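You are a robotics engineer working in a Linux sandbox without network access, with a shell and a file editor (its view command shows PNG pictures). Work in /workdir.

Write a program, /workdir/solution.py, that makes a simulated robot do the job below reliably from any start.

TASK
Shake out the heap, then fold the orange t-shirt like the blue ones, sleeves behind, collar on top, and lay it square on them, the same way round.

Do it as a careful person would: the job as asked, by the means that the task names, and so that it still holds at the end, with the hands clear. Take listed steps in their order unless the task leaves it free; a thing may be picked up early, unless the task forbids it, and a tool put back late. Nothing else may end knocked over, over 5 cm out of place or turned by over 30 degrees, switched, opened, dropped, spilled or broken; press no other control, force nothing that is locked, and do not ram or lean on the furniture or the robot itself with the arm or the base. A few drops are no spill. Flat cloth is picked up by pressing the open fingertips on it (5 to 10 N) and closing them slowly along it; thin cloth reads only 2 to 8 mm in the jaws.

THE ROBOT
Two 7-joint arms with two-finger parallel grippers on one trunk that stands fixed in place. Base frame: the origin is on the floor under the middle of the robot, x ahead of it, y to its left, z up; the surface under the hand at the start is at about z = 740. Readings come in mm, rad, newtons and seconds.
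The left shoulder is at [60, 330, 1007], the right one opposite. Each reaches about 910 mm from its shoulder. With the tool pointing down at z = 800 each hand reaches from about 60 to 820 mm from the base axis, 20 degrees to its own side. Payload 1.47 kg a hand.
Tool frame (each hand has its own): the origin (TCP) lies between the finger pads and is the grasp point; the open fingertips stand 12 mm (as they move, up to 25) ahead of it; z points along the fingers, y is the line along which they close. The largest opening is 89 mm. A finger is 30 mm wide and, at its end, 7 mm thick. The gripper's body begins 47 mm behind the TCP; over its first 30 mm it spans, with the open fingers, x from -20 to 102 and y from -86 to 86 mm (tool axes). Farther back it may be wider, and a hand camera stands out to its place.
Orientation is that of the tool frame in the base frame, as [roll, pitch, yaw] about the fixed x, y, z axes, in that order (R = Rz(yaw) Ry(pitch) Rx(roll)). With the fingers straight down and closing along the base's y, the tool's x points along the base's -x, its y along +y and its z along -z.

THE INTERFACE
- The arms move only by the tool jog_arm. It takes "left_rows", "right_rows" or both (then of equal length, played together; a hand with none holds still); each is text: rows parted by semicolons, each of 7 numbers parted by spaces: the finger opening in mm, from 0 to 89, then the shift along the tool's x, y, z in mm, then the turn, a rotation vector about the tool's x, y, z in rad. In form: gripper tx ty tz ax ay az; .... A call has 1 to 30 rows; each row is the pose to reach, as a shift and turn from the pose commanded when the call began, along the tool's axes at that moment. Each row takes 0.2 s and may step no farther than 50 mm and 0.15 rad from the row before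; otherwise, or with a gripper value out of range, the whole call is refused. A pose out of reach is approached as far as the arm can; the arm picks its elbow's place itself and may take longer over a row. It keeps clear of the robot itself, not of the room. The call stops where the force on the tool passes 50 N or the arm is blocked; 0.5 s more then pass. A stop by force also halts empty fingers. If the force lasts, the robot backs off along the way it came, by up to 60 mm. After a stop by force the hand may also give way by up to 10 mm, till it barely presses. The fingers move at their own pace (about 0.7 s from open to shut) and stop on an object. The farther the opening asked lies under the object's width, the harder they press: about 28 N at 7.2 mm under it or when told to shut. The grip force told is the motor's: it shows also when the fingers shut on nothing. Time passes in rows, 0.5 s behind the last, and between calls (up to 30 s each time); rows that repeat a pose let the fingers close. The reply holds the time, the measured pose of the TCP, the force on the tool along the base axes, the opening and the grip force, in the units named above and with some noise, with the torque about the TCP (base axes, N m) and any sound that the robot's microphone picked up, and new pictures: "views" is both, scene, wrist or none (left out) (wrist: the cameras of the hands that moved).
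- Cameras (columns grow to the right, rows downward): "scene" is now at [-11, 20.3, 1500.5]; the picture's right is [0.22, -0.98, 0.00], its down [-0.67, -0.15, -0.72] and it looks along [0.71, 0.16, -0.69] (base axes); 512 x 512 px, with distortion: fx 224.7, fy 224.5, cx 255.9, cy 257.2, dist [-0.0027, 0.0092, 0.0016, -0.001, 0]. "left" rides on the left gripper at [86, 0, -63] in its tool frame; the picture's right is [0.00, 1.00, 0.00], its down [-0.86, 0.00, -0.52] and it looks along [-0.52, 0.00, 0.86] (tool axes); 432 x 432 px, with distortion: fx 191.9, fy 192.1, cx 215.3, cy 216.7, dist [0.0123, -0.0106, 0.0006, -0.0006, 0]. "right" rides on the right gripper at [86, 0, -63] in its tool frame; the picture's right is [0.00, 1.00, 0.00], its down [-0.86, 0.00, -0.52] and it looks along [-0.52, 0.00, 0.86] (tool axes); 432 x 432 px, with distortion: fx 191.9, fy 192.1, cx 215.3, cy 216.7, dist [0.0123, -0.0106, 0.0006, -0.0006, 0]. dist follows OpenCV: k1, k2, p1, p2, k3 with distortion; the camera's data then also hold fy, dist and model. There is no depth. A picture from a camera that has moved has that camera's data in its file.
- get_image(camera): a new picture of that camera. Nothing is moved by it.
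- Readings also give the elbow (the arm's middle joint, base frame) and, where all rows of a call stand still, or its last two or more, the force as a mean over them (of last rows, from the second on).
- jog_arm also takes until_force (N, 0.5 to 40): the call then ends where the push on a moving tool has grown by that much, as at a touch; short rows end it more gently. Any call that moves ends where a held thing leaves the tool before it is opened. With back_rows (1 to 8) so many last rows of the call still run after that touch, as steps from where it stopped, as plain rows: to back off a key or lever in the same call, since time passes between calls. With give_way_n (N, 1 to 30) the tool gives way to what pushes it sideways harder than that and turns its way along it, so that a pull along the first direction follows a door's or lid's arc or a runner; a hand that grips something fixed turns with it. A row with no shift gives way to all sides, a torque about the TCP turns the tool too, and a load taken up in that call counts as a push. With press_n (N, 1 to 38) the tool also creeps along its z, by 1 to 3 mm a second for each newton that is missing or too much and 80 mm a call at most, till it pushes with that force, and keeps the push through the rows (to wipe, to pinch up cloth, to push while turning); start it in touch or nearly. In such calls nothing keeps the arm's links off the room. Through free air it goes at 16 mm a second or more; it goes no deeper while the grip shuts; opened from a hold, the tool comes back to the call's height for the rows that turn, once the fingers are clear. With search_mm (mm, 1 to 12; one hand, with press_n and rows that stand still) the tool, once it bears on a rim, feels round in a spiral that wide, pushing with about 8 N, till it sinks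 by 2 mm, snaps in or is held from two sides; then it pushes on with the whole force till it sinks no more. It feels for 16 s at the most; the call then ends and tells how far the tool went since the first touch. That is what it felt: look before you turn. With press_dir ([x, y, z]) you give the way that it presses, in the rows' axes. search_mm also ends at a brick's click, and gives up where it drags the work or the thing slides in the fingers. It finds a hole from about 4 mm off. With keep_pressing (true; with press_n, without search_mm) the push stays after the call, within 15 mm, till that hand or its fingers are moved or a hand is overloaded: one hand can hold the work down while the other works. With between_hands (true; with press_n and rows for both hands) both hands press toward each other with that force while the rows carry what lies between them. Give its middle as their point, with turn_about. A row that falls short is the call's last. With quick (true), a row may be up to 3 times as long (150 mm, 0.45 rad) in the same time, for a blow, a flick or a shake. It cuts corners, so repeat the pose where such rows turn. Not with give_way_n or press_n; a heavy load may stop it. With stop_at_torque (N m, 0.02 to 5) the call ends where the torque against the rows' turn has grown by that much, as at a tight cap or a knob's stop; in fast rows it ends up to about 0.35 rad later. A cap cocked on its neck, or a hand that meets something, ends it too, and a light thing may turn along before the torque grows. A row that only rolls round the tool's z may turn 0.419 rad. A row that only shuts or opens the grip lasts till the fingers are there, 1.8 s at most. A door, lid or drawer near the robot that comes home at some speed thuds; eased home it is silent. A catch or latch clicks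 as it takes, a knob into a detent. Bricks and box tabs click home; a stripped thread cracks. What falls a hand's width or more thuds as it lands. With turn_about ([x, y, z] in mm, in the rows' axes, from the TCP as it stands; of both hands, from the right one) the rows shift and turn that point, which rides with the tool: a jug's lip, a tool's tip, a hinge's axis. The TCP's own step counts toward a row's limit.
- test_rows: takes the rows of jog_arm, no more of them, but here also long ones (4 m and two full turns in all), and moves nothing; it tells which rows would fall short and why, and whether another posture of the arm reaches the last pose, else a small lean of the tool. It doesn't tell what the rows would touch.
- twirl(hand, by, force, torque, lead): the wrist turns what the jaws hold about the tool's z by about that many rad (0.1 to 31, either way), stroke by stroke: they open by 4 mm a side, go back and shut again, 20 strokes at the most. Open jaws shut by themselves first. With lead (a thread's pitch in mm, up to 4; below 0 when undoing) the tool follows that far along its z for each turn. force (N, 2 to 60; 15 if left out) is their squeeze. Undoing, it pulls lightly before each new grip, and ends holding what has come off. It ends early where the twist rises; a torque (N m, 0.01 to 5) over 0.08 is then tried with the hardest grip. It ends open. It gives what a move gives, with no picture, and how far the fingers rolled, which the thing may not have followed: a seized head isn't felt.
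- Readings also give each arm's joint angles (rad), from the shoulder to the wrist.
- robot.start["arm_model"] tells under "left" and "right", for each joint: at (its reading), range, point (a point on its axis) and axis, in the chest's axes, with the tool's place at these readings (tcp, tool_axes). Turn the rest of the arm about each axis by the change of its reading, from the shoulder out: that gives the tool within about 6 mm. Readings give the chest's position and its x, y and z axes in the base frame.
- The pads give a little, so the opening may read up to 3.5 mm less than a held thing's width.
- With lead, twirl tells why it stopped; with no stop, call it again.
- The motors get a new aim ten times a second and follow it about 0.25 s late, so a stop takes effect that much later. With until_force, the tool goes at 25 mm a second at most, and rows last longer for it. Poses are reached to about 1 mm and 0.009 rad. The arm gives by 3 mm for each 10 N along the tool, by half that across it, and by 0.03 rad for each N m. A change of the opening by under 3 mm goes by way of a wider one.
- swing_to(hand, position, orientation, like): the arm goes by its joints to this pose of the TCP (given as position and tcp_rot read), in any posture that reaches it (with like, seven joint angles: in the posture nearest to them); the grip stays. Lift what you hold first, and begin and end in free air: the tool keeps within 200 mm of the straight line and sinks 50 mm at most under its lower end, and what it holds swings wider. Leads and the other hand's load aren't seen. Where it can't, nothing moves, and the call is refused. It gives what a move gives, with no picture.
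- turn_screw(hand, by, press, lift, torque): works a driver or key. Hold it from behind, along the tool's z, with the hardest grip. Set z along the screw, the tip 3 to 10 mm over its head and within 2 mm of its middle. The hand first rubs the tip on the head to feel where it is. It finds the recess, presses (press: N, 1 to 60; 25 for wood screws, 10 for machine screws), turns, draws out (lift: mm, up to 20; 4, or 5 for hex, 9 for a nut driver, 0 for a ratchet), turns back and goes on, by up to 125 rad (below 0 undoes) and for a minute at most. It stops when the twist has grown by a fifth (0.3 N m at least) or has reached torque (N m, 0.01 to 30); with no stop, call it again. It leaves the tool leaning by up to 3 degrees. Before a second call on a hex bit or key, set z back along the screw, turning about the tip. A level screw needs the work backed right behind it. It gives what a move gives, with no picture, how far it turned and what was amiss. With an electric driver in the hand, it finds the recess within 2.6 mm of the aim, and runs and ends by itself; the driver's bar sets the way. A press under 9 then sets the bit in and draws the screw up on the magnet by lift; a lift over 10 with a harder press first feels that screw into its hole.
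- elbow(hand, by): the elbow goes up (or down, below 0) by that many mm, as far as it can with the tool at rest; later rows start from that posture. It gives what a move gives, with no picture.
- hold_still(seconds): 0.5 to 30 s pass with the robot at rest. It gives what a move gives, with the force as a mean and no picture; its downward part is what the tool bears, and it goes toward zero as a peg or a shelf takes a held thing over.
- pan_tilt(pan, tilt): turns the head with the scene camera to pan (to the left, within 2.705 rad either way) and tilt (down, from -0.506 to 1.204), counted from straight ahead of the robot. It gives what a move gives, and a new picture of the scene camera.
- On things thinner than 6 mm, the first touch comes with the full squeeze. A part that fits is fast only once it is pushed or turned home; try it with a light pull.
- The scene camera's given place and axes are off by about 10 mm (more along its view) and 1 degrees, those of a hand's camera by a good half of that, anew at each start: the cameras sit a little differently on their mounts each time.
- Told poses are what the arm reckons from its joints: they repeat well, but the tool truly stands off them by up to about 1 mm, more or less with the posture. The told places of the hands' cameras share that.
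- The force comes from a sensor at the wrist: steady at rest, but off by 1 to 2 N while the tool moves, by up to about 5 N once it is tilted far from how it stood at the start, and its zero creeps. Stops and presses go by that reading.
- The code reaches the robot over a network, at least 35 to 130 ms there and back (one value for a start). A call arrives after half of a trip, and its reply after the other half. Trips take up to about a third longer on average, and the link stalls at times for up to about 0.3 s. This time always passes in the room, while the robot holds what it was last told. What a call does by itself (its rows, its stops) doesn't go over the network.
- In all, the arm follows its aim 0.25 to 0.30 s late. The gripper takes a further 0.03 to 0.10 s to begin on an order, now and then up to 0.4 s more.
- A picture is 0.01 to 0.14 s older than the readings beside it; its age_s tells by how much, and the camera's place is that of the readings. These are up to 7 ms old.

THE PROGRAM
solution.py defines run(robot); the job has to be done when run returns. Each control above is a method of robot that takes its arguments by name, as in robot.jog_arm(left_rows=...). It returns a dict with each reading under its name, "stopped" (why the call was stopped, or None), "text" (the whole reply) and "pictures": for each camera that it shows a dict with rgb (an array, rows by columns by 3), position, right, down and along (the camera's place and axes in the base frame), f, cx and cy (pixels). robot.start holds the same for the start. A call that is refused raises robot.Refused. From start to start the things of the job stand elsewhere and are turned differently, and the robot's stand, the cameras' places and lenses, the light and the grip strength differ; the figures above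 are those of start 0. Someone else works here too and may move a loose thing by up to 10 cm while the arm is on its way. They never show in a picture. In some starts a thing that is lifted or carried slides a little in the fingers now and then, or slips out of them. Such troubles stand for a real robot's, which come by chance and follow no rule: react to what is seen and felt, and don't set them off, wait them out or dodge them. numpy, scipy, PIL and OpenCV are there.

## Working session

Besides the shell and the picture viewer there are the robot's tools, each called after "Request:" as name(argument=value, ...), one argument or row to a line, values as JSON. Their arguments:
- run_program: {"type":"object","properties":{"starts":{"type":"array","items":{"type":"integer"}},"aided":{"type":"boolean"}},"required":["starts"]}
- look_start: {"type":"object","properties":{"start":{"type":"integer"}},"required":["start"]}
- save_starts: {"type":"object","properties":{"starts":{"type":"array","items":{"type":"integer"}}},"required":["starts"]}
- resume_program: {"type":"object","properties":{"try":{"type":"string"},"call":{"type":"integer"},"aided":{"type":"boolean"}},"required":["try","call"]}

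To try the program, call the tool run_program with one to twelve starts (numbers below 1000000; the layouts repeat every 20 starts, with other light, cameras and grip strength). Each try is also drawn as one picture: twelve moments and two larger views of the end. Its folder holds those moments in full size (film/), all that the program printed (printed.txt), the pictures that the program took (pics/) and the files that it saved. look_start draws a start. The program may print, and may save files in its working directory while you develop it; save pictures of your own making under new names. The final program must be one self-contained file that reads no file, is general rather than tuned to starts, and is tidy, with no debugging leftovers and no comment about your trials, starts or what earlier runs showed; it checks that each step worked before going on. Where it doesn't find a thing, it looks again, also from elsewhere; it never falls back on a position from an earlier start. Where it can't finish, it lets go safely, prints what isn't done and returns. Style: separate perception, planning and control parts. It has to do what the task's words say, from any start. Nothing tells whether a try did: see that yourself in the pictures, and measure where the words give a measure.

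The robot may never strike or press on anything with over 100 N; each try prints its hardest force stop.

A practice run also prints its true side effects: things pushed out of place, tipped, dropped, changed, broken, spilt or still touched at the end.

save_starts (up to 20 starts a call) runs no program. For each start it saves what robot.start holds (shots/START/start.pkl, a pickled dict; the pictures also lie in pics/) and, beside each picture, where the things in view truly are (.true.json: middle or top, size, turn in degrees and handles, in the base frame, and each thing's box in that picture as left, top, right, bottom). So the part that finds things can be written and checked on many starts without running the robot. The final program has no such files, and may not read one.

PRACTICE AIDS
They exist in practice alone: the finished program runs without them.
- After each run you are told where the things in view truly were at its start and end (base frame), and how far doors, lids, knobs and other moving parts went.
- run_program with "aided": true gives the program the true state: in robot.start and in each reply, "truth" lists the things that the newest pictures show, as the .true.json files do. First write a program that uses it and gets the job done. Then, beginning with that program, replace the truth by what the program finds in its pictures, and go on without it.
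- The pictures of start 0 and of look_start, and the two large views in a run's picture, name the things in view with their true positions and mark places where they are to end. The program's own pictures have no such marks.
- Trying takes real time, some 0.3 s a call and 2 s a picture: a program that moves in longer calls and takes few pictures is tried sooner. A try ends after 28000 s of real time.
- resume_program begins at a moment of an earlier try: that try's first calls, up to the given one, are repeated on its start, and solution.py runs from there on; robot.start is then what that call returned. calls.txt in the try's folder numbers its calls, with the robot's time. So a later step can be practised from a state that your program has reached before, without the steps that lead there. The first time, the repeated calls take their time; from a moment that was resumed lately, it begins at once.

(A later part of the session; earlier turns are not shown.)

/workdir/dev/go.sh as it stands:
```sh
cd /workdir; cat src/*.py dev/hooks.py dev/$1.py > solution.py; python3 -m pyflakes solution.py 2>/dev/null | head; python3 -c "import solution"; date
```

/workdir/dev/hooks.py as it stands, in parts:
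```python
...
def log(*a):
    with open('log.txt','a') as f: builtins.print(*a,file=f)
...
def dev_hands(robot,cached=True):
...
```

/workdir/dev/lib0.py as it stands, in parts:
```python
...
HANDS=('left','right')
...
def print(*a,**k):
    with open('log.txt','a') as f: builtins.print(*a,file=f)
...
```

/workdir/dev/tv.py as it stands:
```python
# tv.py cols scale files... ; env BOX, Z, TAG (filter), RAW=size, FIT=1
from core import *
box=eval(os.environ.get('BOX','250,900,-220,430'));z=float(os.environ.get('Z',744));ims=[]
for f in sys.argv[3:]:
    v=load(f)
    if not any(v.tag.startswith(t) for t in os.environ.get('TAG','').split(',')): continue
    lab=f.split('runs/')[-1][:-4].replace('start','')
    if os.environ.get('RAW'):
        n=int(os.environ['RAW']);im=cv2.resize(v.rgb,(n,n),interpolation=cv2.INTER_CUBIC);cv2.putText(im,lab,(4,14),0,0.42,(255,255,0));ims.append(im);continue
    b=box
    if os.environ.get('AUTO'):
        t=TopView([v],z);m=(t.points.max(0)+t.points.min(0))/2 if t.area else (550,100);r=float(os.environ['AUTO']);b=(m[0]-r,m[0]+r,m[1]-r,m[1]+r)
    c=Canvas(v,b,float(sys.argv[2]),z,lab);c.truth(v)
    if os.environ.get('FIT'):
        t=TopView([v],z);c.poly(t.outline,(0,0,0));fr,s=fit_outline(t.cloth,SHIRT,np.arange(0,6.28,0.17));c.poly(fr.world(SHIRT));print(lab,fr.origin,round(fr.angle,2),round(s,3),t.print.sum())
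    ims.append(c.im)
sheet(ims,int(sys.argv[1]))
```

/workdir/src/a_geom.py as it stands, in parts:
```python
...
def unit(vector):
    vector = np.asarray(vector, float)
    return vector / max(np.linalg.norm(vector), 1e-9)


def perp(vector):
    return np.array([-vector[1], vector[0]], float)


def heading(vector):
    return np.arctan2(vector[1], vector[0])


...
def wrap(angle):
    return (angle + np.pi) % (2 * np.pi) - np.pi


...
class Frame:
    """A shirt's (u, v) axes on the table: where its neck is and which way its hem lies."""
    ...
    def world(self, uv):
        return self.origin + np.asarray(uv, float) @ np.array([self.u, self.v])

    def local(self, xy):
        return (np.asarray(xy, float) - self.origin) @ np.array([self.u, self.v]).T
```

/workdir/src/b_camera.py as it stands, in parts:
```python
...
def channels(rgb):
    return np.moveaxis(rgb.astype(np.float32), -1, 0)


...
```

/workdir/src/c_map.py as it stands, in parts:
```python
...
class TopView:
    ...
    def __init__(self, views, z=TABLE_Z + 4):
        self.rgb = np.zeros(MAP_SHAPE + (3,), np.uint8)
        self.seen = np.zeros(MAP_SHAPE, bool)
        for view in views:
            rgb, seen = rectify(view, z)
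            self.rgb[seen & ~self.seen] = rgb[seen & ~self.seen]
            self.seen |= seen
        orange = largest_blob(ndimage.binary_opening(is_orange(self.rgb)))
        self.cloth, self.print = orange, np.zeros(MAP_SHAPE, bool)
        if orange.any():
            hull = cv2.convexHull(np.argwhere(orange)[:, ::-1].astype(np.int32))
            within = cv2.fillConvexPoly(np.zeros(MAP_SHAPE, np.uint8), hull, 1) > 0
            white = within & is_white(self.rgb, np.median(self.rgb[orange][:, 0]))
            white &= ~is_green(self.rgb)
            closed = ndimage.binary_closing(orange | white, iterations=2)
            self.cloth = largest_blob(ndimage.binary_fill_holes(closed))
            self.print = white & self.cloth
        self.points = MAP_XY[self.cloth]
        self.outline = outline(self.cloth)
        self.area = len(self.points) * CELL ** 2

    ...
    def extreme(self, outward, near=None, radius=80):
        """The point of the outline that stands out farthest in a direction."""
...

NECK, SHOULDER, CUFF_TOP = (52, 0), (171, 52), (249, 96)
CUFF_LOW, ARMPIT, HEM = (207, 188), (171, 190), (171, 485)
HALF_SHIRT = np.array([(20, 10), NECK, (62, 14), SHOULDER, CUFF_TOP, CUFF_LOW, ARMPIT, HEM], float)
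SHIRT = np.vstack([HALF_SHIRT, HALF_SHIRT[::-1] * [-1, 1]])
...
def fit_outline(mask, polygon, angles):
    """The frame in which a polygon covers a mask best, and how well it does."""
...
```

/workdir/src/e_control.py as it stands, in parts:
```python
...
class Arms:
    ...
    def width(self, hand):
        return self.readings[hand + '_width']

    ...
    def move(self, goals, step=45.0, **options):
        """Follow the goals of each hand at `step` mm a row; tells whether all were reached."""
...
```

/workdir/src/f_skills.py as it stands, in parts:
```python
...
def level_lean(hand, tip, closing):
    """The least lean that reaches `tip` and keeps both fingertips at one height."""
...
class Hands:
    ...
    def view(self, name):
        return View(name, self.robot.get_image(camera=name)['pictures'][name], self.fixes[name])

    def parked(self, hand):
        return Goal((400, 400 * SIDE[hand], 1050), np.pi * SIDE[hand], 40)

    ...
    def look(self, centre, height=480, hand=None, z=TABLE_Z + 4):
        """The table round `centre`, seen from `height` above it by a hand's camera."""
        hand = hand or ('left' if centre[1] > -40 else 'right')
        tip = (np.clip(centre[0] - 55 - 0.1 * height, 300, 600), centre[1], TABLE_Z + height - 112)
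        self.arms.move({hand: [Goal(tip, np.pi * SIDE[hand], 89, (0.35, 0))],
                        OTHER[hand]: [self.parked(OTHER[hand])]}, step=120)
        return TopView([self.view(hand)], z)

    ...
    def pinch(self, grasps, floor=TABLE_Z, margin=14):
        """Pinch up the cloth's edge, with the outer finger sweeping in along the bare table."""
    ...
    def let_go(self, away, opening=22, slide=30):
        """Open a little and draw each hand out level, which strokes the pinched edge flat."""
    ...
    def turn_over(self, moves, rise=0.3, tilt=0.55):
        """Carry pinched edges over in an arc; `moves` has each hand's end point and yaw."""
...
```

View /workdir/pics/a.png

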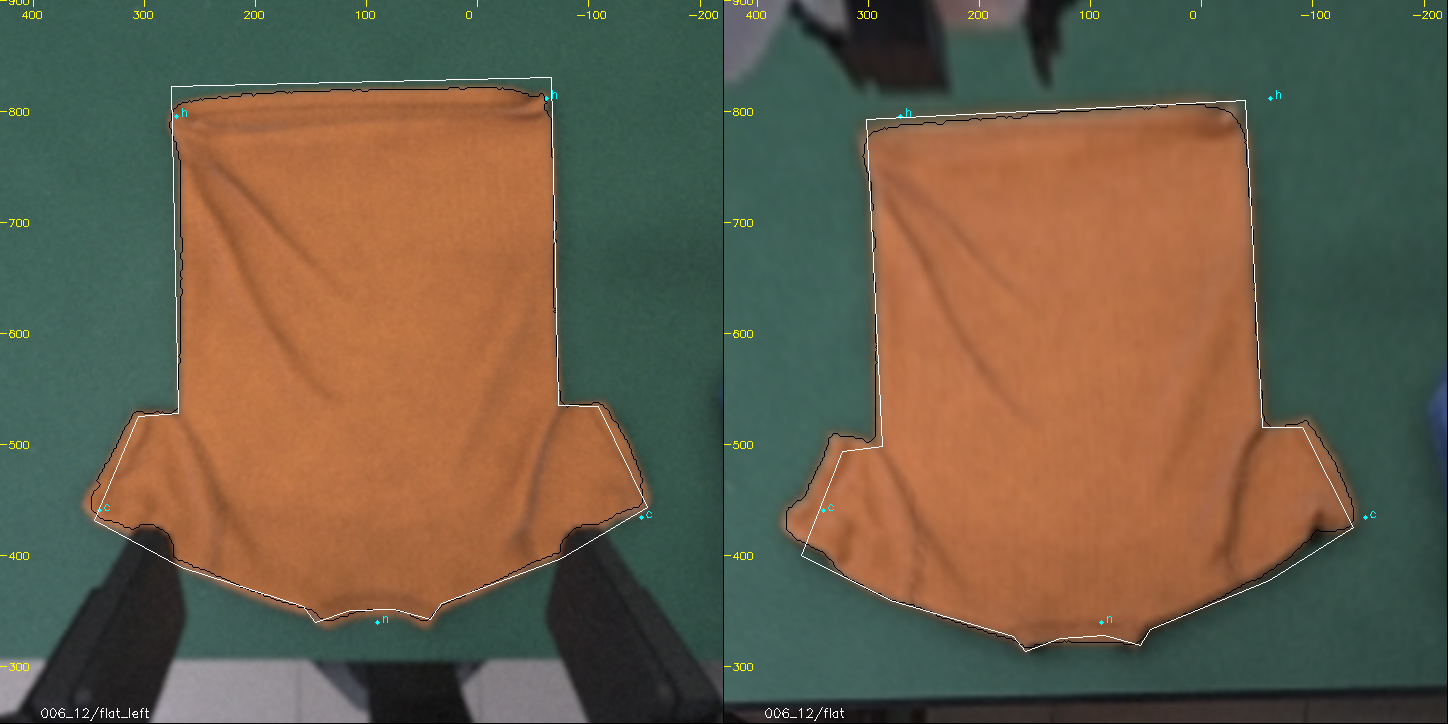

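```bash
cd /workdir; python3 - <<'EOF'
s=open('src/c_map.py').read()
s=s.replace("""        self.cloth, self.print = orange,""","""        red, green, _ = channels(self.rgb)
        orange = ndimage.binary_dilation(orange, iterations=3, mask=red > 1.12 * green)
        self.cloth, self.print = orange,""")
s=s.replace("self.print = white & self.cloth","self.print = white & ~orange & ndimage.binary_erosion(self.cloth, iterations=3)")
s=s.replace("(249, 96)","(253, 98)").replace("(207, 188), (171, 190), (171, 485)","(213, 191), (171, 191), (171, 484)")
open('src/c_map.py','w').write(s)
EOF
FIT=1 python3 dev/tv.py 2 0.9 runs/006_start12/flat_left.pkl runs/006_start12/flat.pkl
cat > dev/e9.py <<'EOF'
def survey(H): return H.look((560,100))
def fold_edge(H,hand,fr,uv,normal,line,layers,depth=18):
    s=SIDE[hand];mir=np.array([s,1])
    n=unit(fr.world(np.array(normal)*mir)-fr.origin)
    e=H.pinch({hand:Grasp(fr.world(np.array(uv)*mir),n,depth)})[hand]
    log('width',H.arms.width(hand))
    b=fr.local(e+n*depth);b[0]=2*s*line-b[0]+s*4
    n2=n-2*(n@fr.u)*fr.u
    yaw=H.arms.state[hand][3]+wrap(heading(-n2)-heading(n))
    H.turn_over({hand:(at(fr.world(b),TABLE_Z+layers+10),yaw)})
    H.view('scene')
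    H.let_go({hand:-n2})
def run(robot):
    H=dev_hands(robot)
    top=survey(H);fr,sc=fit_outline(top.cloth,SHIRT,[0]);log(fr.origin,fr.angle,sc)
    hemv={h:fr.local(top.extreme(unit(fr.v+SIDE[h]*fr.u)))[1] for h in HANDS}
    fold_edge(H,'left',fr,(233,143),(-0.92,-0.39),105,5)
    survey(H)
    fold_edge(H,'left',fr,(171,hemv['left']-16),(-1,0),105,3)
    top=survey(H)
    H.arms.move({'left':[H.parked('left')]},step=120)
    fold_edge(H,'right',fr,(171,hemv['right']-16),(-1,0),105,3,14)
    survey(H)
    H.arms.move({'left':[H.parked('left')]},step=120)
    fold_edge(H,'right',fr,(233,143),(-0.92,-0.39),105,5,14)
    top=survey(H)
EOF
sh dev/go.sh e9; tail -3 runs/006_start12/calls.txt | cut -c1-150
```

```text
006_12/flat_left [341.6  95.4] 0.02 0.96 0
006_12/flat [317.6 102.9] 0.06 0.967 0
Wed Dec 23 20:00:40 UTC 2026
44 81.3 s jog_arm
45 81.4 s get_image
46 81.5 s get_image
```

Request:
resume_program(
  try="006_start12",
  call=46,
  aided=true,
)

```text
start 12: the program ran to its end; ended at 148 s after 55 calls; force stops 0; side effects: none; picture: runs/010_start12/film.png
truly, at the start (base frame, mm): orange club t-shirt middle [504.0, 93.0, 775.0], its own corners (two of the hem, then the upper outer ends) [[423.0, 98.0, 742.0], [499.0, 116.0, 741.0], [521.0, -5.0, 741.0], [443.0, 166.0, 744.0]], the middle of its top edge [595.0, 40.0, 741.0], 17% lying open; folded club t-shirt middle [468.0, -341.0, 771.0], turned -84.0 degrees; folded club t-shirt middle [478.0, -334.0, 750.0], turned -85.0 degrees
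truly, at the end (base frame, mm): orange club t-shirt middle [566.0, 98.0, 748.0], its own corners (two of the hem, then the upper outer ends) [[805.0, 184.0, 744.0], [799.0, 76.0, 756.0], [469.0, 104.0, 762.0], [458.0, 87.0, 747.0]], the middle of its top edge [342.0, 89.0, 743.0], 57% lying open; folded club t-shirt middle [468.0, -341.0, 771.0], turned -84.0 degrees; folded club t-shirt middle [478.0, -334.0, 750.0], turned -85.0 degrees
```

```bash
cd /workdir; cut -c1-200 runs/010_start12/log.txt | grep -v ' pic ' | head -60; TAG=look BOX="290,860,-180,380" python3 dev/tv.py 5 1.45 runs/010_start12/*.pkl
```

```text
2 [2s sim 82.7] calibrate/dev_hands/run l:[509, 109, 1056] w88.9 F[0.0, 0.0, -0.1] r:[449, -330, 974] w39.5 F[-0.1, 0.1, -0.2]
3 [2s sim 84.3] calibrate/dev_hands/run l:[430, 350, 1060] w88.9 F[0.3, 0.2, -0.4] r:[430, -351, 1060] w88.9 F[0.0, -0.1, 0.1]
6 [5s sim 86.3] calibrate/dev_hands/run l:[399, 401, 900] w88.9 F[0.2, -0.2, -0.1] r:[399, -400, 899] w88.9 F[0.2, 0.2, 0.2]
9 [7s sim 88.8] calibrate/dev_hands/run l:[428, 380, 920] w88.9 F[0.1, 0.2, -0.1] r:[429, -380, 920] w88.9 F[0.0, 0.2, -0.3]
12 [9s sim 90.8] calibrate/dev_hands/run l:[519, 350, 1060] w88.9 F[-0.1, 0.2, -0.1] r:[519, -351, 1060] w88.9 F[0.1, 0.4, -0.3]
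cal [ 296.  1089.9 -693.1  505. ] {'left': array([ -0.9,   7.8,  -3.7,  -3.6,   3.2, -10.8]), 'right': array([-6.8, -1.5, 12.9,  1.4, -3. ,  2.7]), 'scene': array([ 9.9, 19.7, 12.5,  4.2, -5.2,  8.3])
16 [12s sim 93.3] look/survey/run l:[457, 102, 1108] w88.9 F[-0.1, 0.1, 0.1] r:[399, -400, 1049] w39.5 F[-0.2, 0.2, 0.0]
[336.7  91.2] 0.030257616092673027 0.9631823204419889
18 [13s sim 94.9] pinch/fold_edge/run l:[473, 332, 801] w38.7 F[-0.3, 0.4, 0.0]
20 [17s sim 97.1] pinch/fold_edge/run l:[477, 344, 743] w38.7 F[0.1, 0.2, 0.1]
21 [25s sim 99.1] pinch/fold_edge/run l:[473, 326, 742] w1.6 F[0.1, 1.7, 6.3]
width 1.6
22 [34s sim 102.0] turn_over/fold_edge/run l:[476, 79, 752] w1.6 F[0.1, 0.3, 0.2]
24 [39s sim 103.8] let_go/fold_edge/run l:[492, 42, 797] w21.6 F[0.2, 0.3, -0.3]
25 [40s sim 105.8] look/survey/run l:[455, 98, 1104] w88.4 F[-0.1, 0.1, 0.0] r:[400, -402, 1049] w39.5 F[-0.2, 0.3, -0.1]
27 [41s sim 107.6] pinch/fold_edge/run l:[793, 275, 801] w39.3 F[-0.1, -0.2, 1.9]
29 [44s sim 109.0] pinch/fold_edge/run l:[794, 244, 745] w39.5 F[-0.1, 0.1, 4.1]
30 [52s sim 111.0] pinch/fold_edge/run l:[796, 227, 745] w4.7 F[-0.8, 1.9, 7.5]
width 4.7
31 [67s sim 113.3] turn_over/fold_edge/run l:[791, 195, 752] w3.9 F[-0.3, -0.3, 3.2]
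33 [74s sim 115.1] let_go/fold_edge/run l:[790, 156, 791] w22.1 F[-0.6, 0.5, -1.5]
34 [75s sim 116.7] look/survey/run l:[459, 99, 1114] w88.9 F[-0.1, 0.4, 0.9] r:[399, -401, 1050] w39.5 F[-0.3, 0.3, 0.5]
36 [77s sim 118.8] run l:[400, 400, 1050] w40.3 F[-0.1, 0.2, -0.2]
37 [78s sim 120.7] pinch/fold_edge/run r:[814, -69, 809] w34.3 F[0.0, 0.8, 1.2]
39 [82s sim 122.9] pinch/fold_edge/run r:[814, -65, 751] w34.3 F[0.1, 0.4, -0.1]
40 [87s sim 124.9] pinch/fold_edge/run r:[819, -47, 748] w3.6 F[-0.4, -1.0, 5.1]
width 3.6
41 [94s sim 127.0] turn_over/fold_edge/run r:[800, 46, 755] w2.3 F[-0.5, -0.2, 5.3]
43 [100s sim 128.9] let_go/fold_edge/run r:[799, 84, 794] w22.4 F[0.1, 0.8, -0.5]
44 [101s sim 131.9] look/survey/run l:[458, 103, 1107] w88.9 F[-0.4, 0.0, -0.2] r:[399, -399, 1044] w40.3 F[-0.4, 0.1, 0.0]
46 [103s sim 134.1] run l:[399, 401, 1050] w39.5 F[0.2, 0.3, -0.3]
47 [104s sim 136.4] pinch/fold_edge/run r:[486, -142, 797] w35.1 F[-0.1, 0.1, 0.2]
49 [107s sim 138.0] pinch/fold_edge/run r:[491, -151, 742] w35.6 F[-0.6, 0.4, 5.3]
50 [115s sim 140.5] pinch/fold_edge/run r:[484, -136, 742] w2.1 F[0.6, -0.3, 6.2]
width 2.1
51 [125s sim 143.5] turn_over/fold_edge/run r:[477, 111, 754] w1.6 F[0.3, 0.1, -0.3]
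53 [133s sim 145.6] let_go/fold_edge/run r:[491, 149, 800] w21.6 F[0.0, -0.1, -0.6]
54 [135s sim 148.2] look/survey/run l:[457, 103, 1108] w88.4 F[0.0, -0.2, 0.0] r:[399, -399, 1048] w39.5 F[-0.1, 0.1, 0.2]
```

View /workdir/pics/a.png

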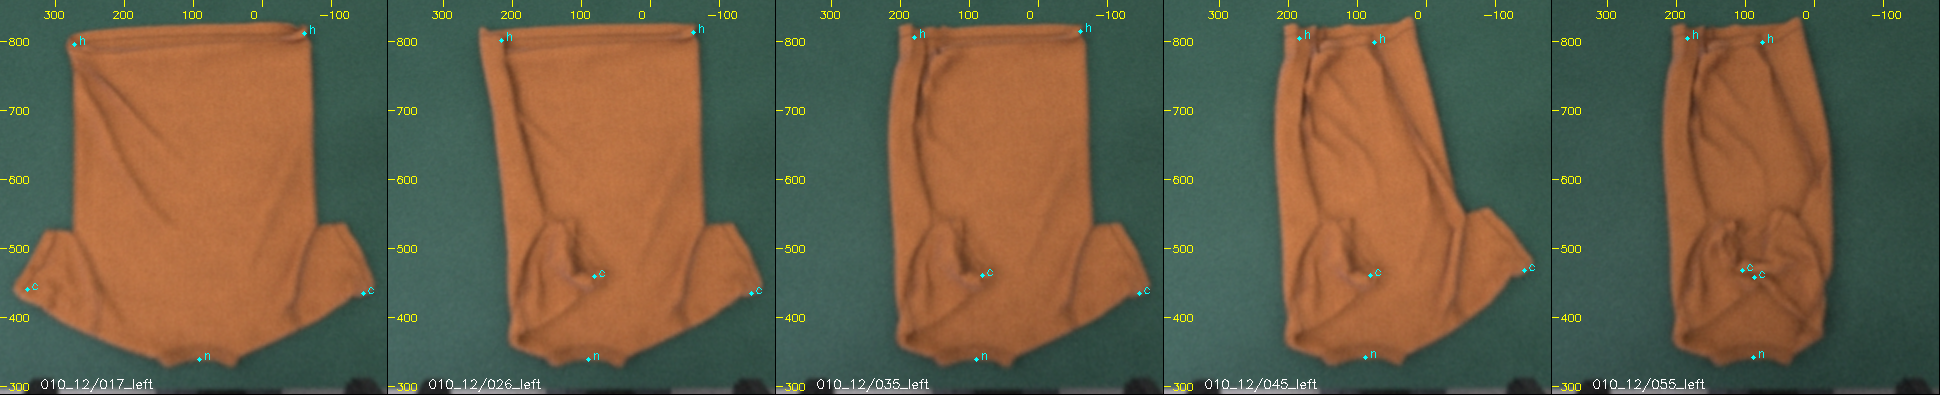

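```bash
cd /workdir; cat > dev/e10.py <<'EOF'
def survey(H): return H.look((560,100))
def fold_edge(H,hand,fr,edge,uv,normal,line,layers,depth=16):
    s=SIDE[hand];mir=np.array([s,1])
    n=unit(fr.world(np.array(normal)*mir)-fr.origin)
    e=H.pinch({hand:Grasp(edge,n,depth)})[hand]
    log('width',H.arms.width(hand))
    b=fr.local(fr.world(np.array(uv)*mir)+n*depth);b[0]=2*s*line-b[0]+s*4
    n2=n-2*(n@fr.u)*fr.u
    yaw=H.arms.state[hand][3]+wrap(heading(-n2)-heading(n))
    H.turn_over({hand:(at(fr.world(b),TABLE_Z+layers+12),yaw)},tilt=0.7)
    H.view('scene')
    H.let_go({hand:-n2})
def run(robot):
    H=dev_hands(robot)
    top=survey(H);fr,sc=fit_outline(top.cloth,SHIRT,[0]);log(fr.origin,fr.angle,sc)
    for h,v in (('left',400),('right',370)):
        s=SIDE[h]
        if h=='right': H.arms.move({'left':[H.parked('left')]},step=120)
        fold_edge(H,h,fr,fr.world((171*s,v)),(171,v),(-1,0),103,3)
        top=survey(H)
        if h=='right': H.arms.move({'left':[H.parked('left')]},step=120)
        c=top.extreme(unit(fr.u*s-0.5*fr.v),fr.world((253*s,98)));log('cuff',fr.local(c))
        d=unit(fr.world((-40*s,93))-fr.origin)
        fold_edge(H,h,fr,c+d*50,(233,144),(-0.92,-0.39),103,5)
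        top=survey(H)
    H.look((560,100),330)
EOF
sh dev/go.sh e10
```

```text
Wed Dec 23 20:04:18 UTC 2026
```

Request:
resume_program(
  try="006_start12",
  call=46,
  aided=true,
)

```text
start 12: the program ran to its end; ended at 144 s after 43 calls; force stops 0; side effects: none; picture: runs/011_start12/film.png
truly, at the start (base frame, mm): orange club t-shirt middle [504.0, 93.0, 775.0], its own corners (two of the hem, then the upper outer ends) [[423.0, 98.0, 742.0], [499.0, 116.0, 741.0], [521.0, -5.0, 741.0], [443.0, 166.0, 744.0]], the middle of its top edge [595.0, 40.0, 741.0], 17% lying open; folded club t-shirt middle [468.0, -341.0, 771.0], turned -84.0 degrees; folded club t-shirt middle [478.0, -334.0, 750.0], turned -85.0 degrees
truly, at the end (base frame, mm): orange club t-shirt middle [572.0, 97.0, 750.0], its own corners (two of the hem, then the upper outer ends) [[800.0, 124.0, 756.0], [757.0, -3.0, 753.0], [458.0, 112.0, 775.0], [484.0, 115.0, 747.0]], the middle of its top edge [356.0, 81.0, 742.0], 49% lying open; folded club t-shirt middle [468.0, -341.0, 771.0], turned -84.0 degrees; folded club t-shirt middle [478.0, -334.0, 750.0], turned -85.0 degrees
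```

```bash
cd /workdir; grep -E 'width|cuff|Err' runs/011_start12/log.txt; TAG=look BOX="290,860,-180,380" python3 dev/tv.py 3 1.0 runs/011_start12/*.pkl
```

```text
width 2.1
cuff [250. 158.]
width 2.1
width 2.1
cuff [-233.7  166.5]
width 2.1
```

View /workdir/pics/a.png

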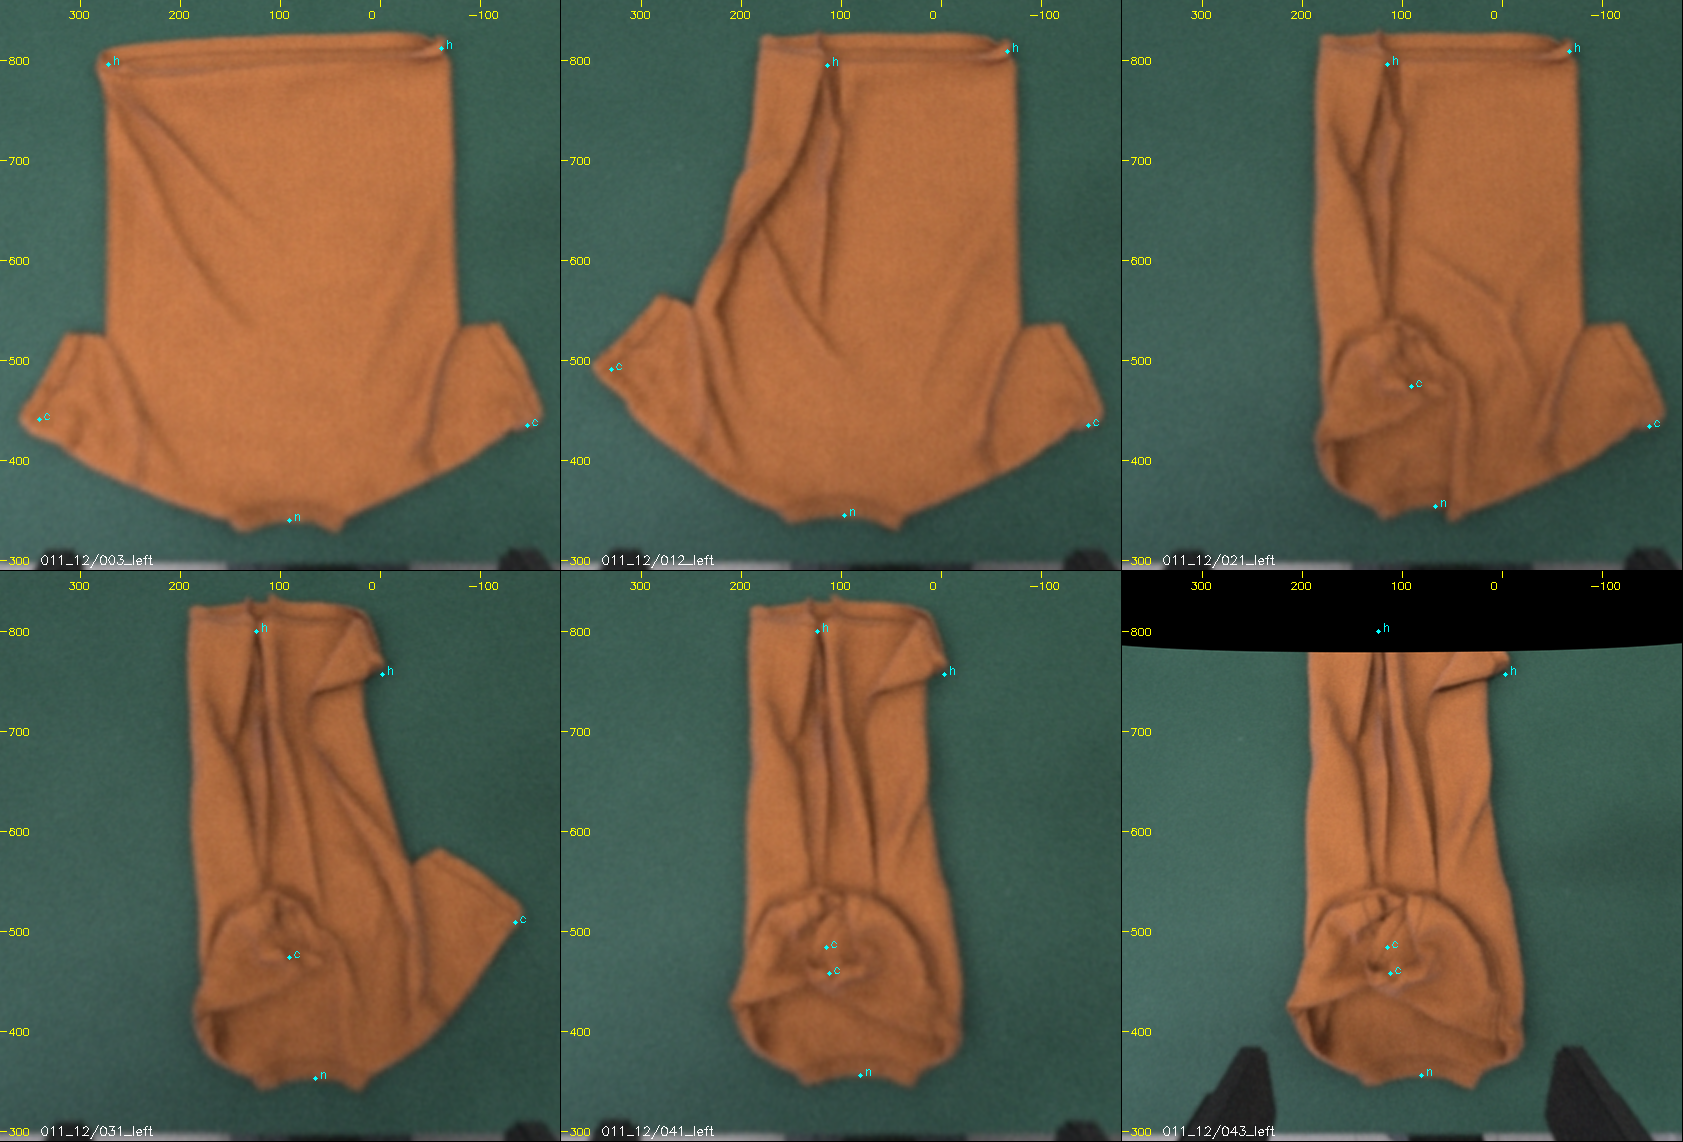

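```bash
cd /workdir; tail -1 runs/010_start12/calls.txt; cat > dev/e11.py <<'EOF'
def run(robot):
    H=dev_hands(robot);A=H.arms
    top=H.look((560,100))
    P=top.points;x0,x1=P[:,0].min(),P[:,0].max()
    a=P[P[:,0]<x0+150].mean(0);b=P[P[:,0]>x1-200].mean(0);v=unit(b-a);u=perp(v)
    fr=Frame(a+v*((P-a)@v).min(),heading(v));log(fr.origin,fr.angle)
    G={}
    for h in HANDS:
        s=SIDE[h];n=-unit(v*0.78+u*s*0.62);c=top.extreme(-n);log(h,fr.local(c))
        G[h]=Grasp(c,n,30,5)
    A.move({h:[Goal((600,100+SIDE[h]*200,950),SIDE[h]*np.pi,40)] for h in HANDS},step=120)
    E=H.pinch(G);log('w',[A.width(h) for h in HANDS])
    for h in HANDS: H.view(h)
    ways={}
    for h in HANDS:
        s=SIDE[h];st=A.state[h];u0,v0=fr.local(st[:2]);y0=st[3];y1=s*np.pi/2+fr.angle
        def g(vv,z,f,lean): return Goal(at(fr.world((u0,vv)),TABLE_Z+z),y0+(y1-y0)*f,None,v*lean-u*s*0.45)
        ways[h]=[g(v0-15,45,0,0.3),g(v0-110,140,0.5,0.1),g(245,175,1,0.0),g(130,135,1,0.2),g(55,65,1,0.4),g(32,32,1,0.5)]
    log(A.move(ways,step=35))
    H.view('scene')
    H.let_go({h:-v for h in HANDS})
    H.look((450,100),350)
EOF
sh dev/go.sh e11
```

```text
101 148.3 s get_image
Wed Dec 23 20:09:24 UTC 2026
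```

Request:
resume_program(
  try="010_start12",
  call=101,
  aided=true,
)

```text
start 12: the program crashed; ended at 152 s after 4 calls; force stops 0; side effects: none; picture: runs/012_start12/film.png
truly, at the start (base frame, mm): orange club t-shirt middle [504.0, 93.0, 775.0], its own corners (two of the hem, then the upper outer ends) [[423.0, 98.0, 742.0], [499.0, 116.0, 741.0], [521.0, -5.0, 741.0], [443.0, 166.0, 744.0]], the middle of its top edge [595.0, 40.0, 741.0], 17% lying open; folded club t-shirt middle [468.0, -341.0, 771.0], turned -84.0 degrees; folded club t-shirt middle [478.0, -334.0, 750.0], turned -85.0 degrees
truly, at the end (base frame, mm): orange club t-shirt middle [566.0, 98.0, 748.0], its own corners (two of the hem, then the upper outer ends) [[805.0, 184.0, 744.0], [799.0, 76.0, 756.0], [469.0, 104.0, 762.0], [458.0, 87.0, 747.0]], the middle of its top edge [342.0, 89.0, 743.0], 57% lying open; folded club t-shirt middle [468.0, -341.0, 771.0], turned -84.0 degrees; folded club t-shirt middle [478.0, -334.0, 750.0], turned -85.0 degrees
Traceback (most recent call last):
  File "solution.py", line 641, in run
    E=H.pinch(G);log('w',[A.width(h) for h in HANDS])
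  File "solution.py", line 539, in pinch
    raise Setback('the cloth is out of reach')
<run_path>.Setback: the cloth is out of reach
```

```bash
cd /workdir; cut -c1-330 runs/012_start12/log.txt | grep -v ' pic '; RAW=430 python3 dev/tv.py 4 1.0 runs/012_start12/*.pkl
```

```text
cal [ 296.  1089.9 -693.1  505. ] {'left': array([ -0.9,   7.8,  -3.7,  -3.6,   3.2, -10.8]), 'right': array([-6.8, -1.5, 12.9,  1.4, -3. ,  2.7]), 'scene': array([ 9.9, 19.7, 12.5,  4.2, -5.2,  8.3])}
2 [1s sim 150.1] look/run l:[457, 99, 1107] w88.4 F[0.1, 0.0, 0.0] r:[399, -401, 1048] w39.5 F[-0.3, 0.2, -0.1]
[336.6  93.8] 0.026091699505552967
left [ 96.7 489.3]
right [-83.9 494.2]
4 [3s sim 151.8] run l:[601, 297, 950] w39.5 F[0.3, -0.5, 0.9] r:[599, -103, 950] w40.0 F[0.2, -0.1, 0.9]
```

View /workdir/pics/a.png

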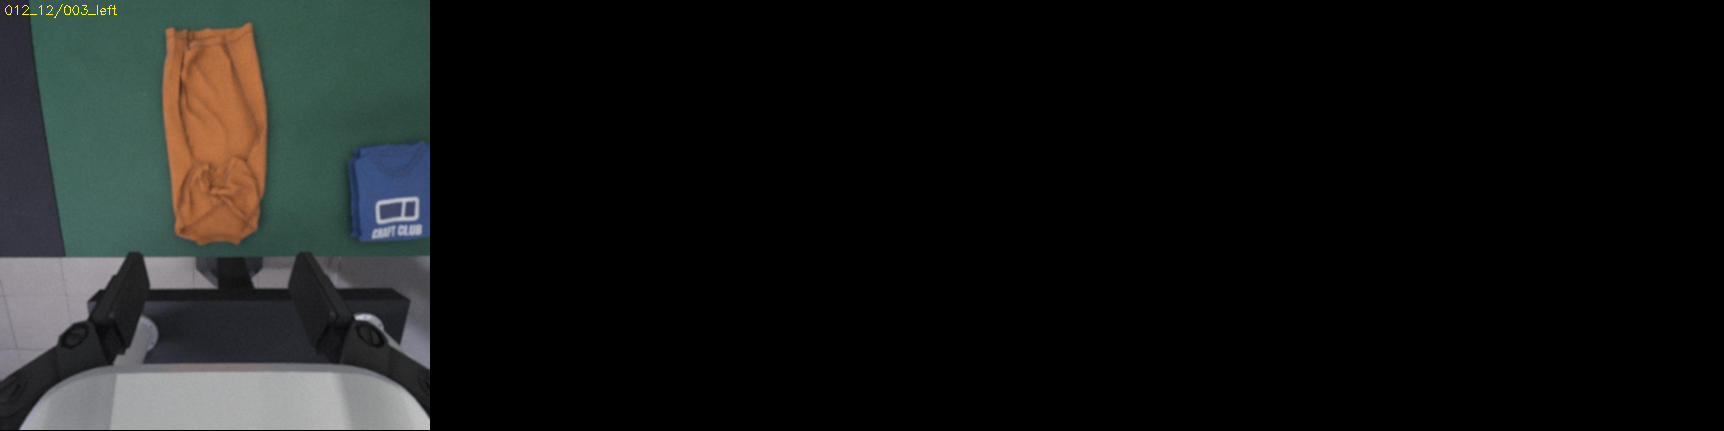

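```bash
cd /workdir/dev; python3 - <<'EOF'
from core import *
for h,y in (('right',0),('right',-60),('right',-120),('left',200),('left',100),('left',0)):
  for x in (700,730,760,790,820):
    r=[]
    for deg in (0,15,30,45,60,90):
        a=np.radians(deg);n=-np.array([np.cos(a),SIDE[h]*np.sin(a)]);l=level_lean(h,np.array([x,y,740.]),n)
        r.append('  - ' if l is None else f'{np.linalg.norm(l):.2f}')
    print(h,y,x,*r)
EOF
```

```text
right 0 700 0.24 0.16 0.12 0.10 0.10 0.12
right 0 730 0.64 0.34 0.26 0.22 0.20 0.24
right 0 760   -  0.58 0.40 0.34 0.32 0.36
right 0 790   -    -  0.60 0.50 0.46 0.50
right 0 820   -    -    -  0.68 0.62 0.70
right -60 700 0.00 0.00 0.00 0.00 0.00 0.00
right -60 730 0.34 0.18 0.14 0.12 0.12 0.12
right -60 760   -  0.42 0.30 0.24 0.22 0.24
right -60 790   -  0.80 0.48 0.38 0.34 0.36
right -60 820   -    -  0.72 0.54 0.48 0.52
right -120 700 0.00 0.00 0.00 0.00 0.00 0.00
right -120 730 0.10 0.06 0.04 0.04 0.04 0.04
right -120 760   -  0.30 0.20 0.16 0.14 0.16
right -120 790   -  0.64 0.38 0.30 0.28 0.28
right -120 820   -    -  0.62 0.46 0.40 0.40
left 200 700 0.00 0.00 0.00 0.00 0.00 0.00
left 200 730 0.00 0.00 0.00 0.00 0.00 0.00
left 200 760   -  0.16 0.12 0.08 0.08 0.08
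left 200 790   -  0.58 0.30 0.24 0.20 0.20
left 200 820   -    -  0.56 0.40 0.34 0.32
left 100 700 0.00 0.00 0.00 0.00 0.00 0.00
left 100 730 0.18 0.10 0.08 0.06 0.06 0.06
left 100 760   -  0.34 0.24 0.20 0.18 0.18
left 100 790   -  0.68 0.40 0.32 0.30 0.30
left 100 820   -    -  0.64 0.48 0.42 0.44
left 0 700 0.24 0.16 0.12 0.10 0.10 0.12
left 0 730 0.64 0.34 0.26 0.22 0.20 0.24
left 0 760   -  0.58 0.40 0.34 0.32 0.36
left 0 790   -    -  0.60 0.50 0.46 0.50
left 0 820   -    -    -  0.68 0.62 0.70
```

```bash
cd /workdir; sed -i 's/v\*0.78+u\*s\*0.62/v*0.66+u*s*0.75/' dev/e11.py; sh dev/go.sh e11
```

```text
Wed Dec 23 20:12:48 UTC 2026
```

Request:
resume_program(
  try="010_start12",
  call=101,
  aided=true,
)

```text
start 12: the program ran to its end; ended at 170 s after 16 calls; force stops 0; side effects: none; picture: runs/013_start12/film.png
truly, at the start (base frame, mm): orange club t-shirt middle [504.0, 93.0, 775.0], its own corners (two of the hem, then the upper outer ends) [[423.0, 98.0, 742.0], [499.0, 116.0, 741.0], [521.0, -5.0, 741.0], [443.0, 166.0, 744.0]], the middle of its top edge [595.0, 40.0, 741.0], 17% lying open; folded club t-shirt middle [468.0, -341.0, 771.0], turned -84.0 degrees; folded club t-shirt middle [478.0, -334.0, 750.0], turned -85.0 degrees
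truly, at the end (base frame, mm): orange club t-shirt middle [467.0, 95.0, 754.0], its own corners (two of the hem, then the upper outer ends) [[355.0, 163.0, 770.0], [375.0, 43.0, 745.0], [463.0, 105.0, 756.0], [456.0, 86.0, 747.0]], the middle of its top edge [340.0, 88.0, 743.0], 29% lying open; folded club t-shirt middle [468.0, -341.0, 771.0], turned -84.0 degrees; folded club t-shirt middle [478.0, -334.0, 750.0], turned -85.0 degrees
```

```bash
cd /workdir; cut -c1-330 runs/013_start12/log.txt | grep -v -E ' pic |^cal'; RAW=430 python3 dev/tv.py 4 1.0 runs/013_start12/*.pkl
```

```text
2 [2s sim 150.1] look/run l:[457, 98, 1107] w88.4 F[0.1, 0.2, 0.2] r:[399, -401, 1048] w39.5 F[-0.2, 0.4, 0.1]
[336.6  93.5] 0.02597835259986348
left [ 96.6 488.4]
right [-84.8 493.9]
4 [4s sim 152.7] run l:[600, 297, 950] w39.5 F[0.3, 0.0, 0.0] r:[599, -102, 948] w39.5 F[-0.3, 0.4, -0.2]
5 [5s sim 154.1] pinch/run l:[827, 190, 809] w50.4 F[0.5, 0.1, 1.9] r:[836, 29, 813] w50.7 F[-0.1, 0.1, 1.2]
8 [9s sim 155.8] pinch/run l:[817, 180, 749] w50.4 F[-0.1, 0.0, -0.1] r:[829, 36, 754] w50.7 F[-0.5, 0.9, 0.2]
9 [17s sim 158.1] pinch/run l:[806, 160, 746] w2.9 F[0.3, 1.8, 6.0] r:[817, 58, 754] w3.6 F[0.5, 0.7, 5.2]
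w [2.9, 3.6]
12 [50s sim 164.3] run l:[363, 148, 768] w2.3 F[-0.3, 2.2, -0.2] r:[367, 47, 769] w3.1 F[0.4, -1.0, 0.4]
True
14 [64s sim 167.3] let_go/run l:[324, 148, 813] w22.4 F[0.4, 2.3, -0.8] r:[327, 46, 814] w22.1 F[-1.3, -1.3, 0.6]
15 [66s sim 169.6] look/run l:[331, 139, 846] w88.9 F[0.1, 0.1, -0.2] r:[355, -132, 907] w40.0 F[-0.3, 0.9, -0.3] left hand out of reach, approached as far as the arm can: row 2 (row 2: joint 3 at its end (1 is at the shoulder); short by 35.0 mm and 0.29
```

View /workdir/pics/a.png

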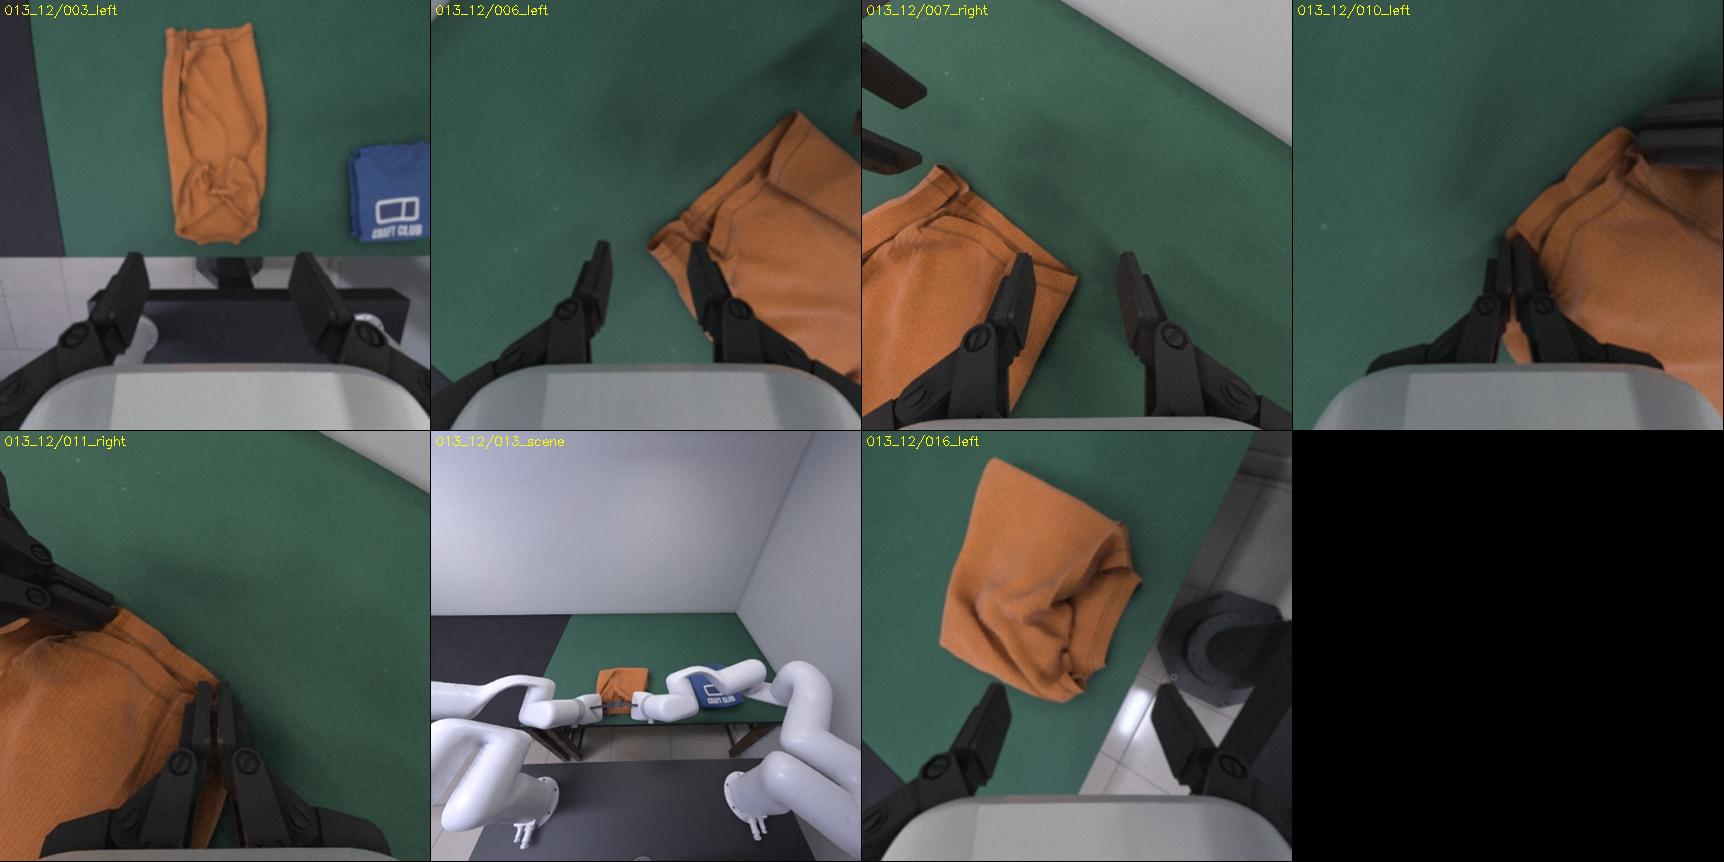

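```bash
cd /workdir; sed -n 31,46p runs/006_start12/calls.txt | tr '\n' ';'; cut -c1-170 runs/006_start12/log.txt 2>/dev/null | tail -12 || true; tail -14 runs/006_start12/printed.txt | cut -c1-170
```

```text
31 49.4 s get_image;32 56.5 s jog_arm;33 57.3 s jog_arm;34 57.4 s get_image;35 59.6 s jog_arm;36 67.4 s jog_arm;37 67.5 s get_image;38 67.6 s get_image;39 71.6 s jog_arm;40 71.7 s get_image;41 76.8 s jog_arm;42 76.9 s get_image;43 78.5 s jog_arm;44 81.3 s jog_arm;45 81.4 s get_image;46 81.5 s get_image;[  33.9s sim 59.6] over l:[401, 233, 769] w39.5 F[0.1, 0.1, -0.4] r:[431, -79, 768] w39.5 F[0.1, 0.1, 0.2]
[  63.7s sim 67.4] close l:[404, 232, 767] w2.9 F[1.3, -0.7, 7.0] r:[433, -78, 767] w8.1 F[1.5, -0.1, 6.8]
pic left pinch_left [[404.0, 249.0, 742.0], [432.0, -95.0, 748.0], [726.0, -129.0, 744.0], [721.0, 330.0, 749.0]] [627.0, 113.0, 746.0] 0.69
pic right pinch_right [[404.0, 249.0, 742.0], [432.0, -95.0, 748.0], [726.0, -129.0, 744.0], [721.0, 330.0, 749.0]] [627.0, 113.0, 746.0] 0.69
[  80.3s sim 71.6] lift l:[299, 253, 1259] w2.3 F[0.0, -0.1, -0.4] r:[298, -54, 1257] w7.5 F[-0.2, 0.3, -0.4]
pic scene hang [[298.0, 271.0, 1235.0], [297.0, -69.0, 1237.0], [287.0, -89.0, 851.0], [278.0, 269.0, 862.0]] [315.0, 106.0, 770.0] 0.17
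[  98.6s sim 76.8] lay l:[787, 256, 776] w2.3 F[-0.2, 0.1, 0.3] r:[787, -56, 775] w2.9 F[-0.4, 0.4, 0.0]
pic scene laid [[790.0, 272.0, 751.0], [793.0, -67.0, 756.0], [435.0, -147.0, 747.0], [441.0, 341.0, 754.0]] [340.0, 91.0, 742.0] 0.92
[ 106.1s sim 78.5] release l:[804, 256, 853] w29.6 F[0.0, 0.0, 0.1] r:[804, -58, 852] w29.6 F[-0.2, 0.6, 0.3]
[ 107.5s sim 81.3]  l:[498, 109, 1078] w88.9 F[0.1, 0.1, -0.2] r:[449, -330, 999] w39.5 F[0.0, 0.0, 0.1]
pic scene flat [[796.0, 272.0, 752.0], [812.0, -61.0, 755.0], [435.0, -147.0, 747.0], [441.0, 341.0, 755.0]] [340.0, 91.0, 742.0] 0.96
pic left flat_left [[796.0, 272.0, 752.0], [812.0, -61.0, 755.0], [435.0, -147.0, 747.0], [441.0, 341.0, 755.0]] [340.0, 91.0, 742.0] 0.96
```

```bash
cd /workdir; cat > dev/e12.py <<'EOF'
def fold_edge(H,hand,fr,edge,uv,normal,line,layers,depth=16,rise=0.35):
    s=SIDE[hand];mir=np.array([s,1])
    n=unit(fr.world(np.array(normal)*mir)-fr.origin)
    e=H.pinch({hand:Grasp(edge,n,depth)})[hand]
    log('width',H.arms.width(hand))
    b=fr.local(e+n*depth);b[0]=2*s*line-b[0]+s*8
    n2=n-2*(n@fr.u)*fr.u
    yaw=H.arms.state[hand][3]+wrap(heading(-n2)-heading(n))
    H.turn_over({hand:(at(fr.world(b),TABLE_Z+layers+16),yaw)},tilt=0.6,rise=rise)
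    H.view('scene')
    H.let_go({hand:-n2},opening=18)
def run(robot):
    H=dev_hands(robot);A=H.arms
    log(A.state)
    H.turn_over({h:(np.array([364,93+SIDE[h]*157,TABLE_Z+20]),A.state[h][3]) for h in HANDS},rise=0.33,tilt=0.55)
    H.let_go({h:np.array([-1.,0]) for h in HANDS},opening=18)
    A.move({h:[Goal(A.state[h][:3]+[50,0,100])] for h in HANDS},step=100)
    top=H.look((450,100),380)
    fr=Frame((334,91),0.025)
    for h in HANDS:
        s=SIDE[h]
        if h=='right': H.arms.move({'left':[H.parked('left')]},step=120)
        fold_edge(H,h,fr,fr.world((233*s,144)),(233,144),(-0.92,-0.39),103,10)
        top=H.look((450,100),380)
EOF
sh dev/go.sh e12
```

```text
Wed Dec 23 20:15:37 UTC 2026
```

Request:
resume_program(
  try="006_start12",
  call=42,
  aided=true,
)

```text
start 12: the program ran to its end; ended at 116 s after 25 calls; force stops 0; side effects: none; picture: runs/014_start12/film.png
truly, at the start (base frame, mm): orange club t-shirt middle [504.0, 93.0, 775.0], its own corners (two of the hem, then the upper outer ends) [[423.0, 98.0, 742.0], [499.0, 116.0, 741.0], [521.0, -5.0, 741.0], [443.0, 166.0, 744.0]], the middle of its top edge [595.0, 40.0, 741.0], 17% lying open; folded club t-shirt middle [468.0, -341.0, 771.0], turned -84.0 degrees; folded club t-shirt middle [478.0, -334.0, 750.0], turned -85.0 degrees
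truly, at the end (base frame, mm): orange club t-shirt middle [460.0, 115.0, 750.0], its own corners (two of the hem, then the upper outer ends) [[347.0, 267.0, 742.0], [388.0, -9.0, 793.0], [459.0, 92.0, 769.0], [459.0, 234.0, 756.0]], the middle of its top edge [339.0, 91.0, 742.0], 39% lying open; folded club t-shirt middle [468.0, -341.0, 771.0], turned -84.0 degrees; folded club t-shirt middle [478.0, -334.0, 750.0], turned -85.0 degrees
```

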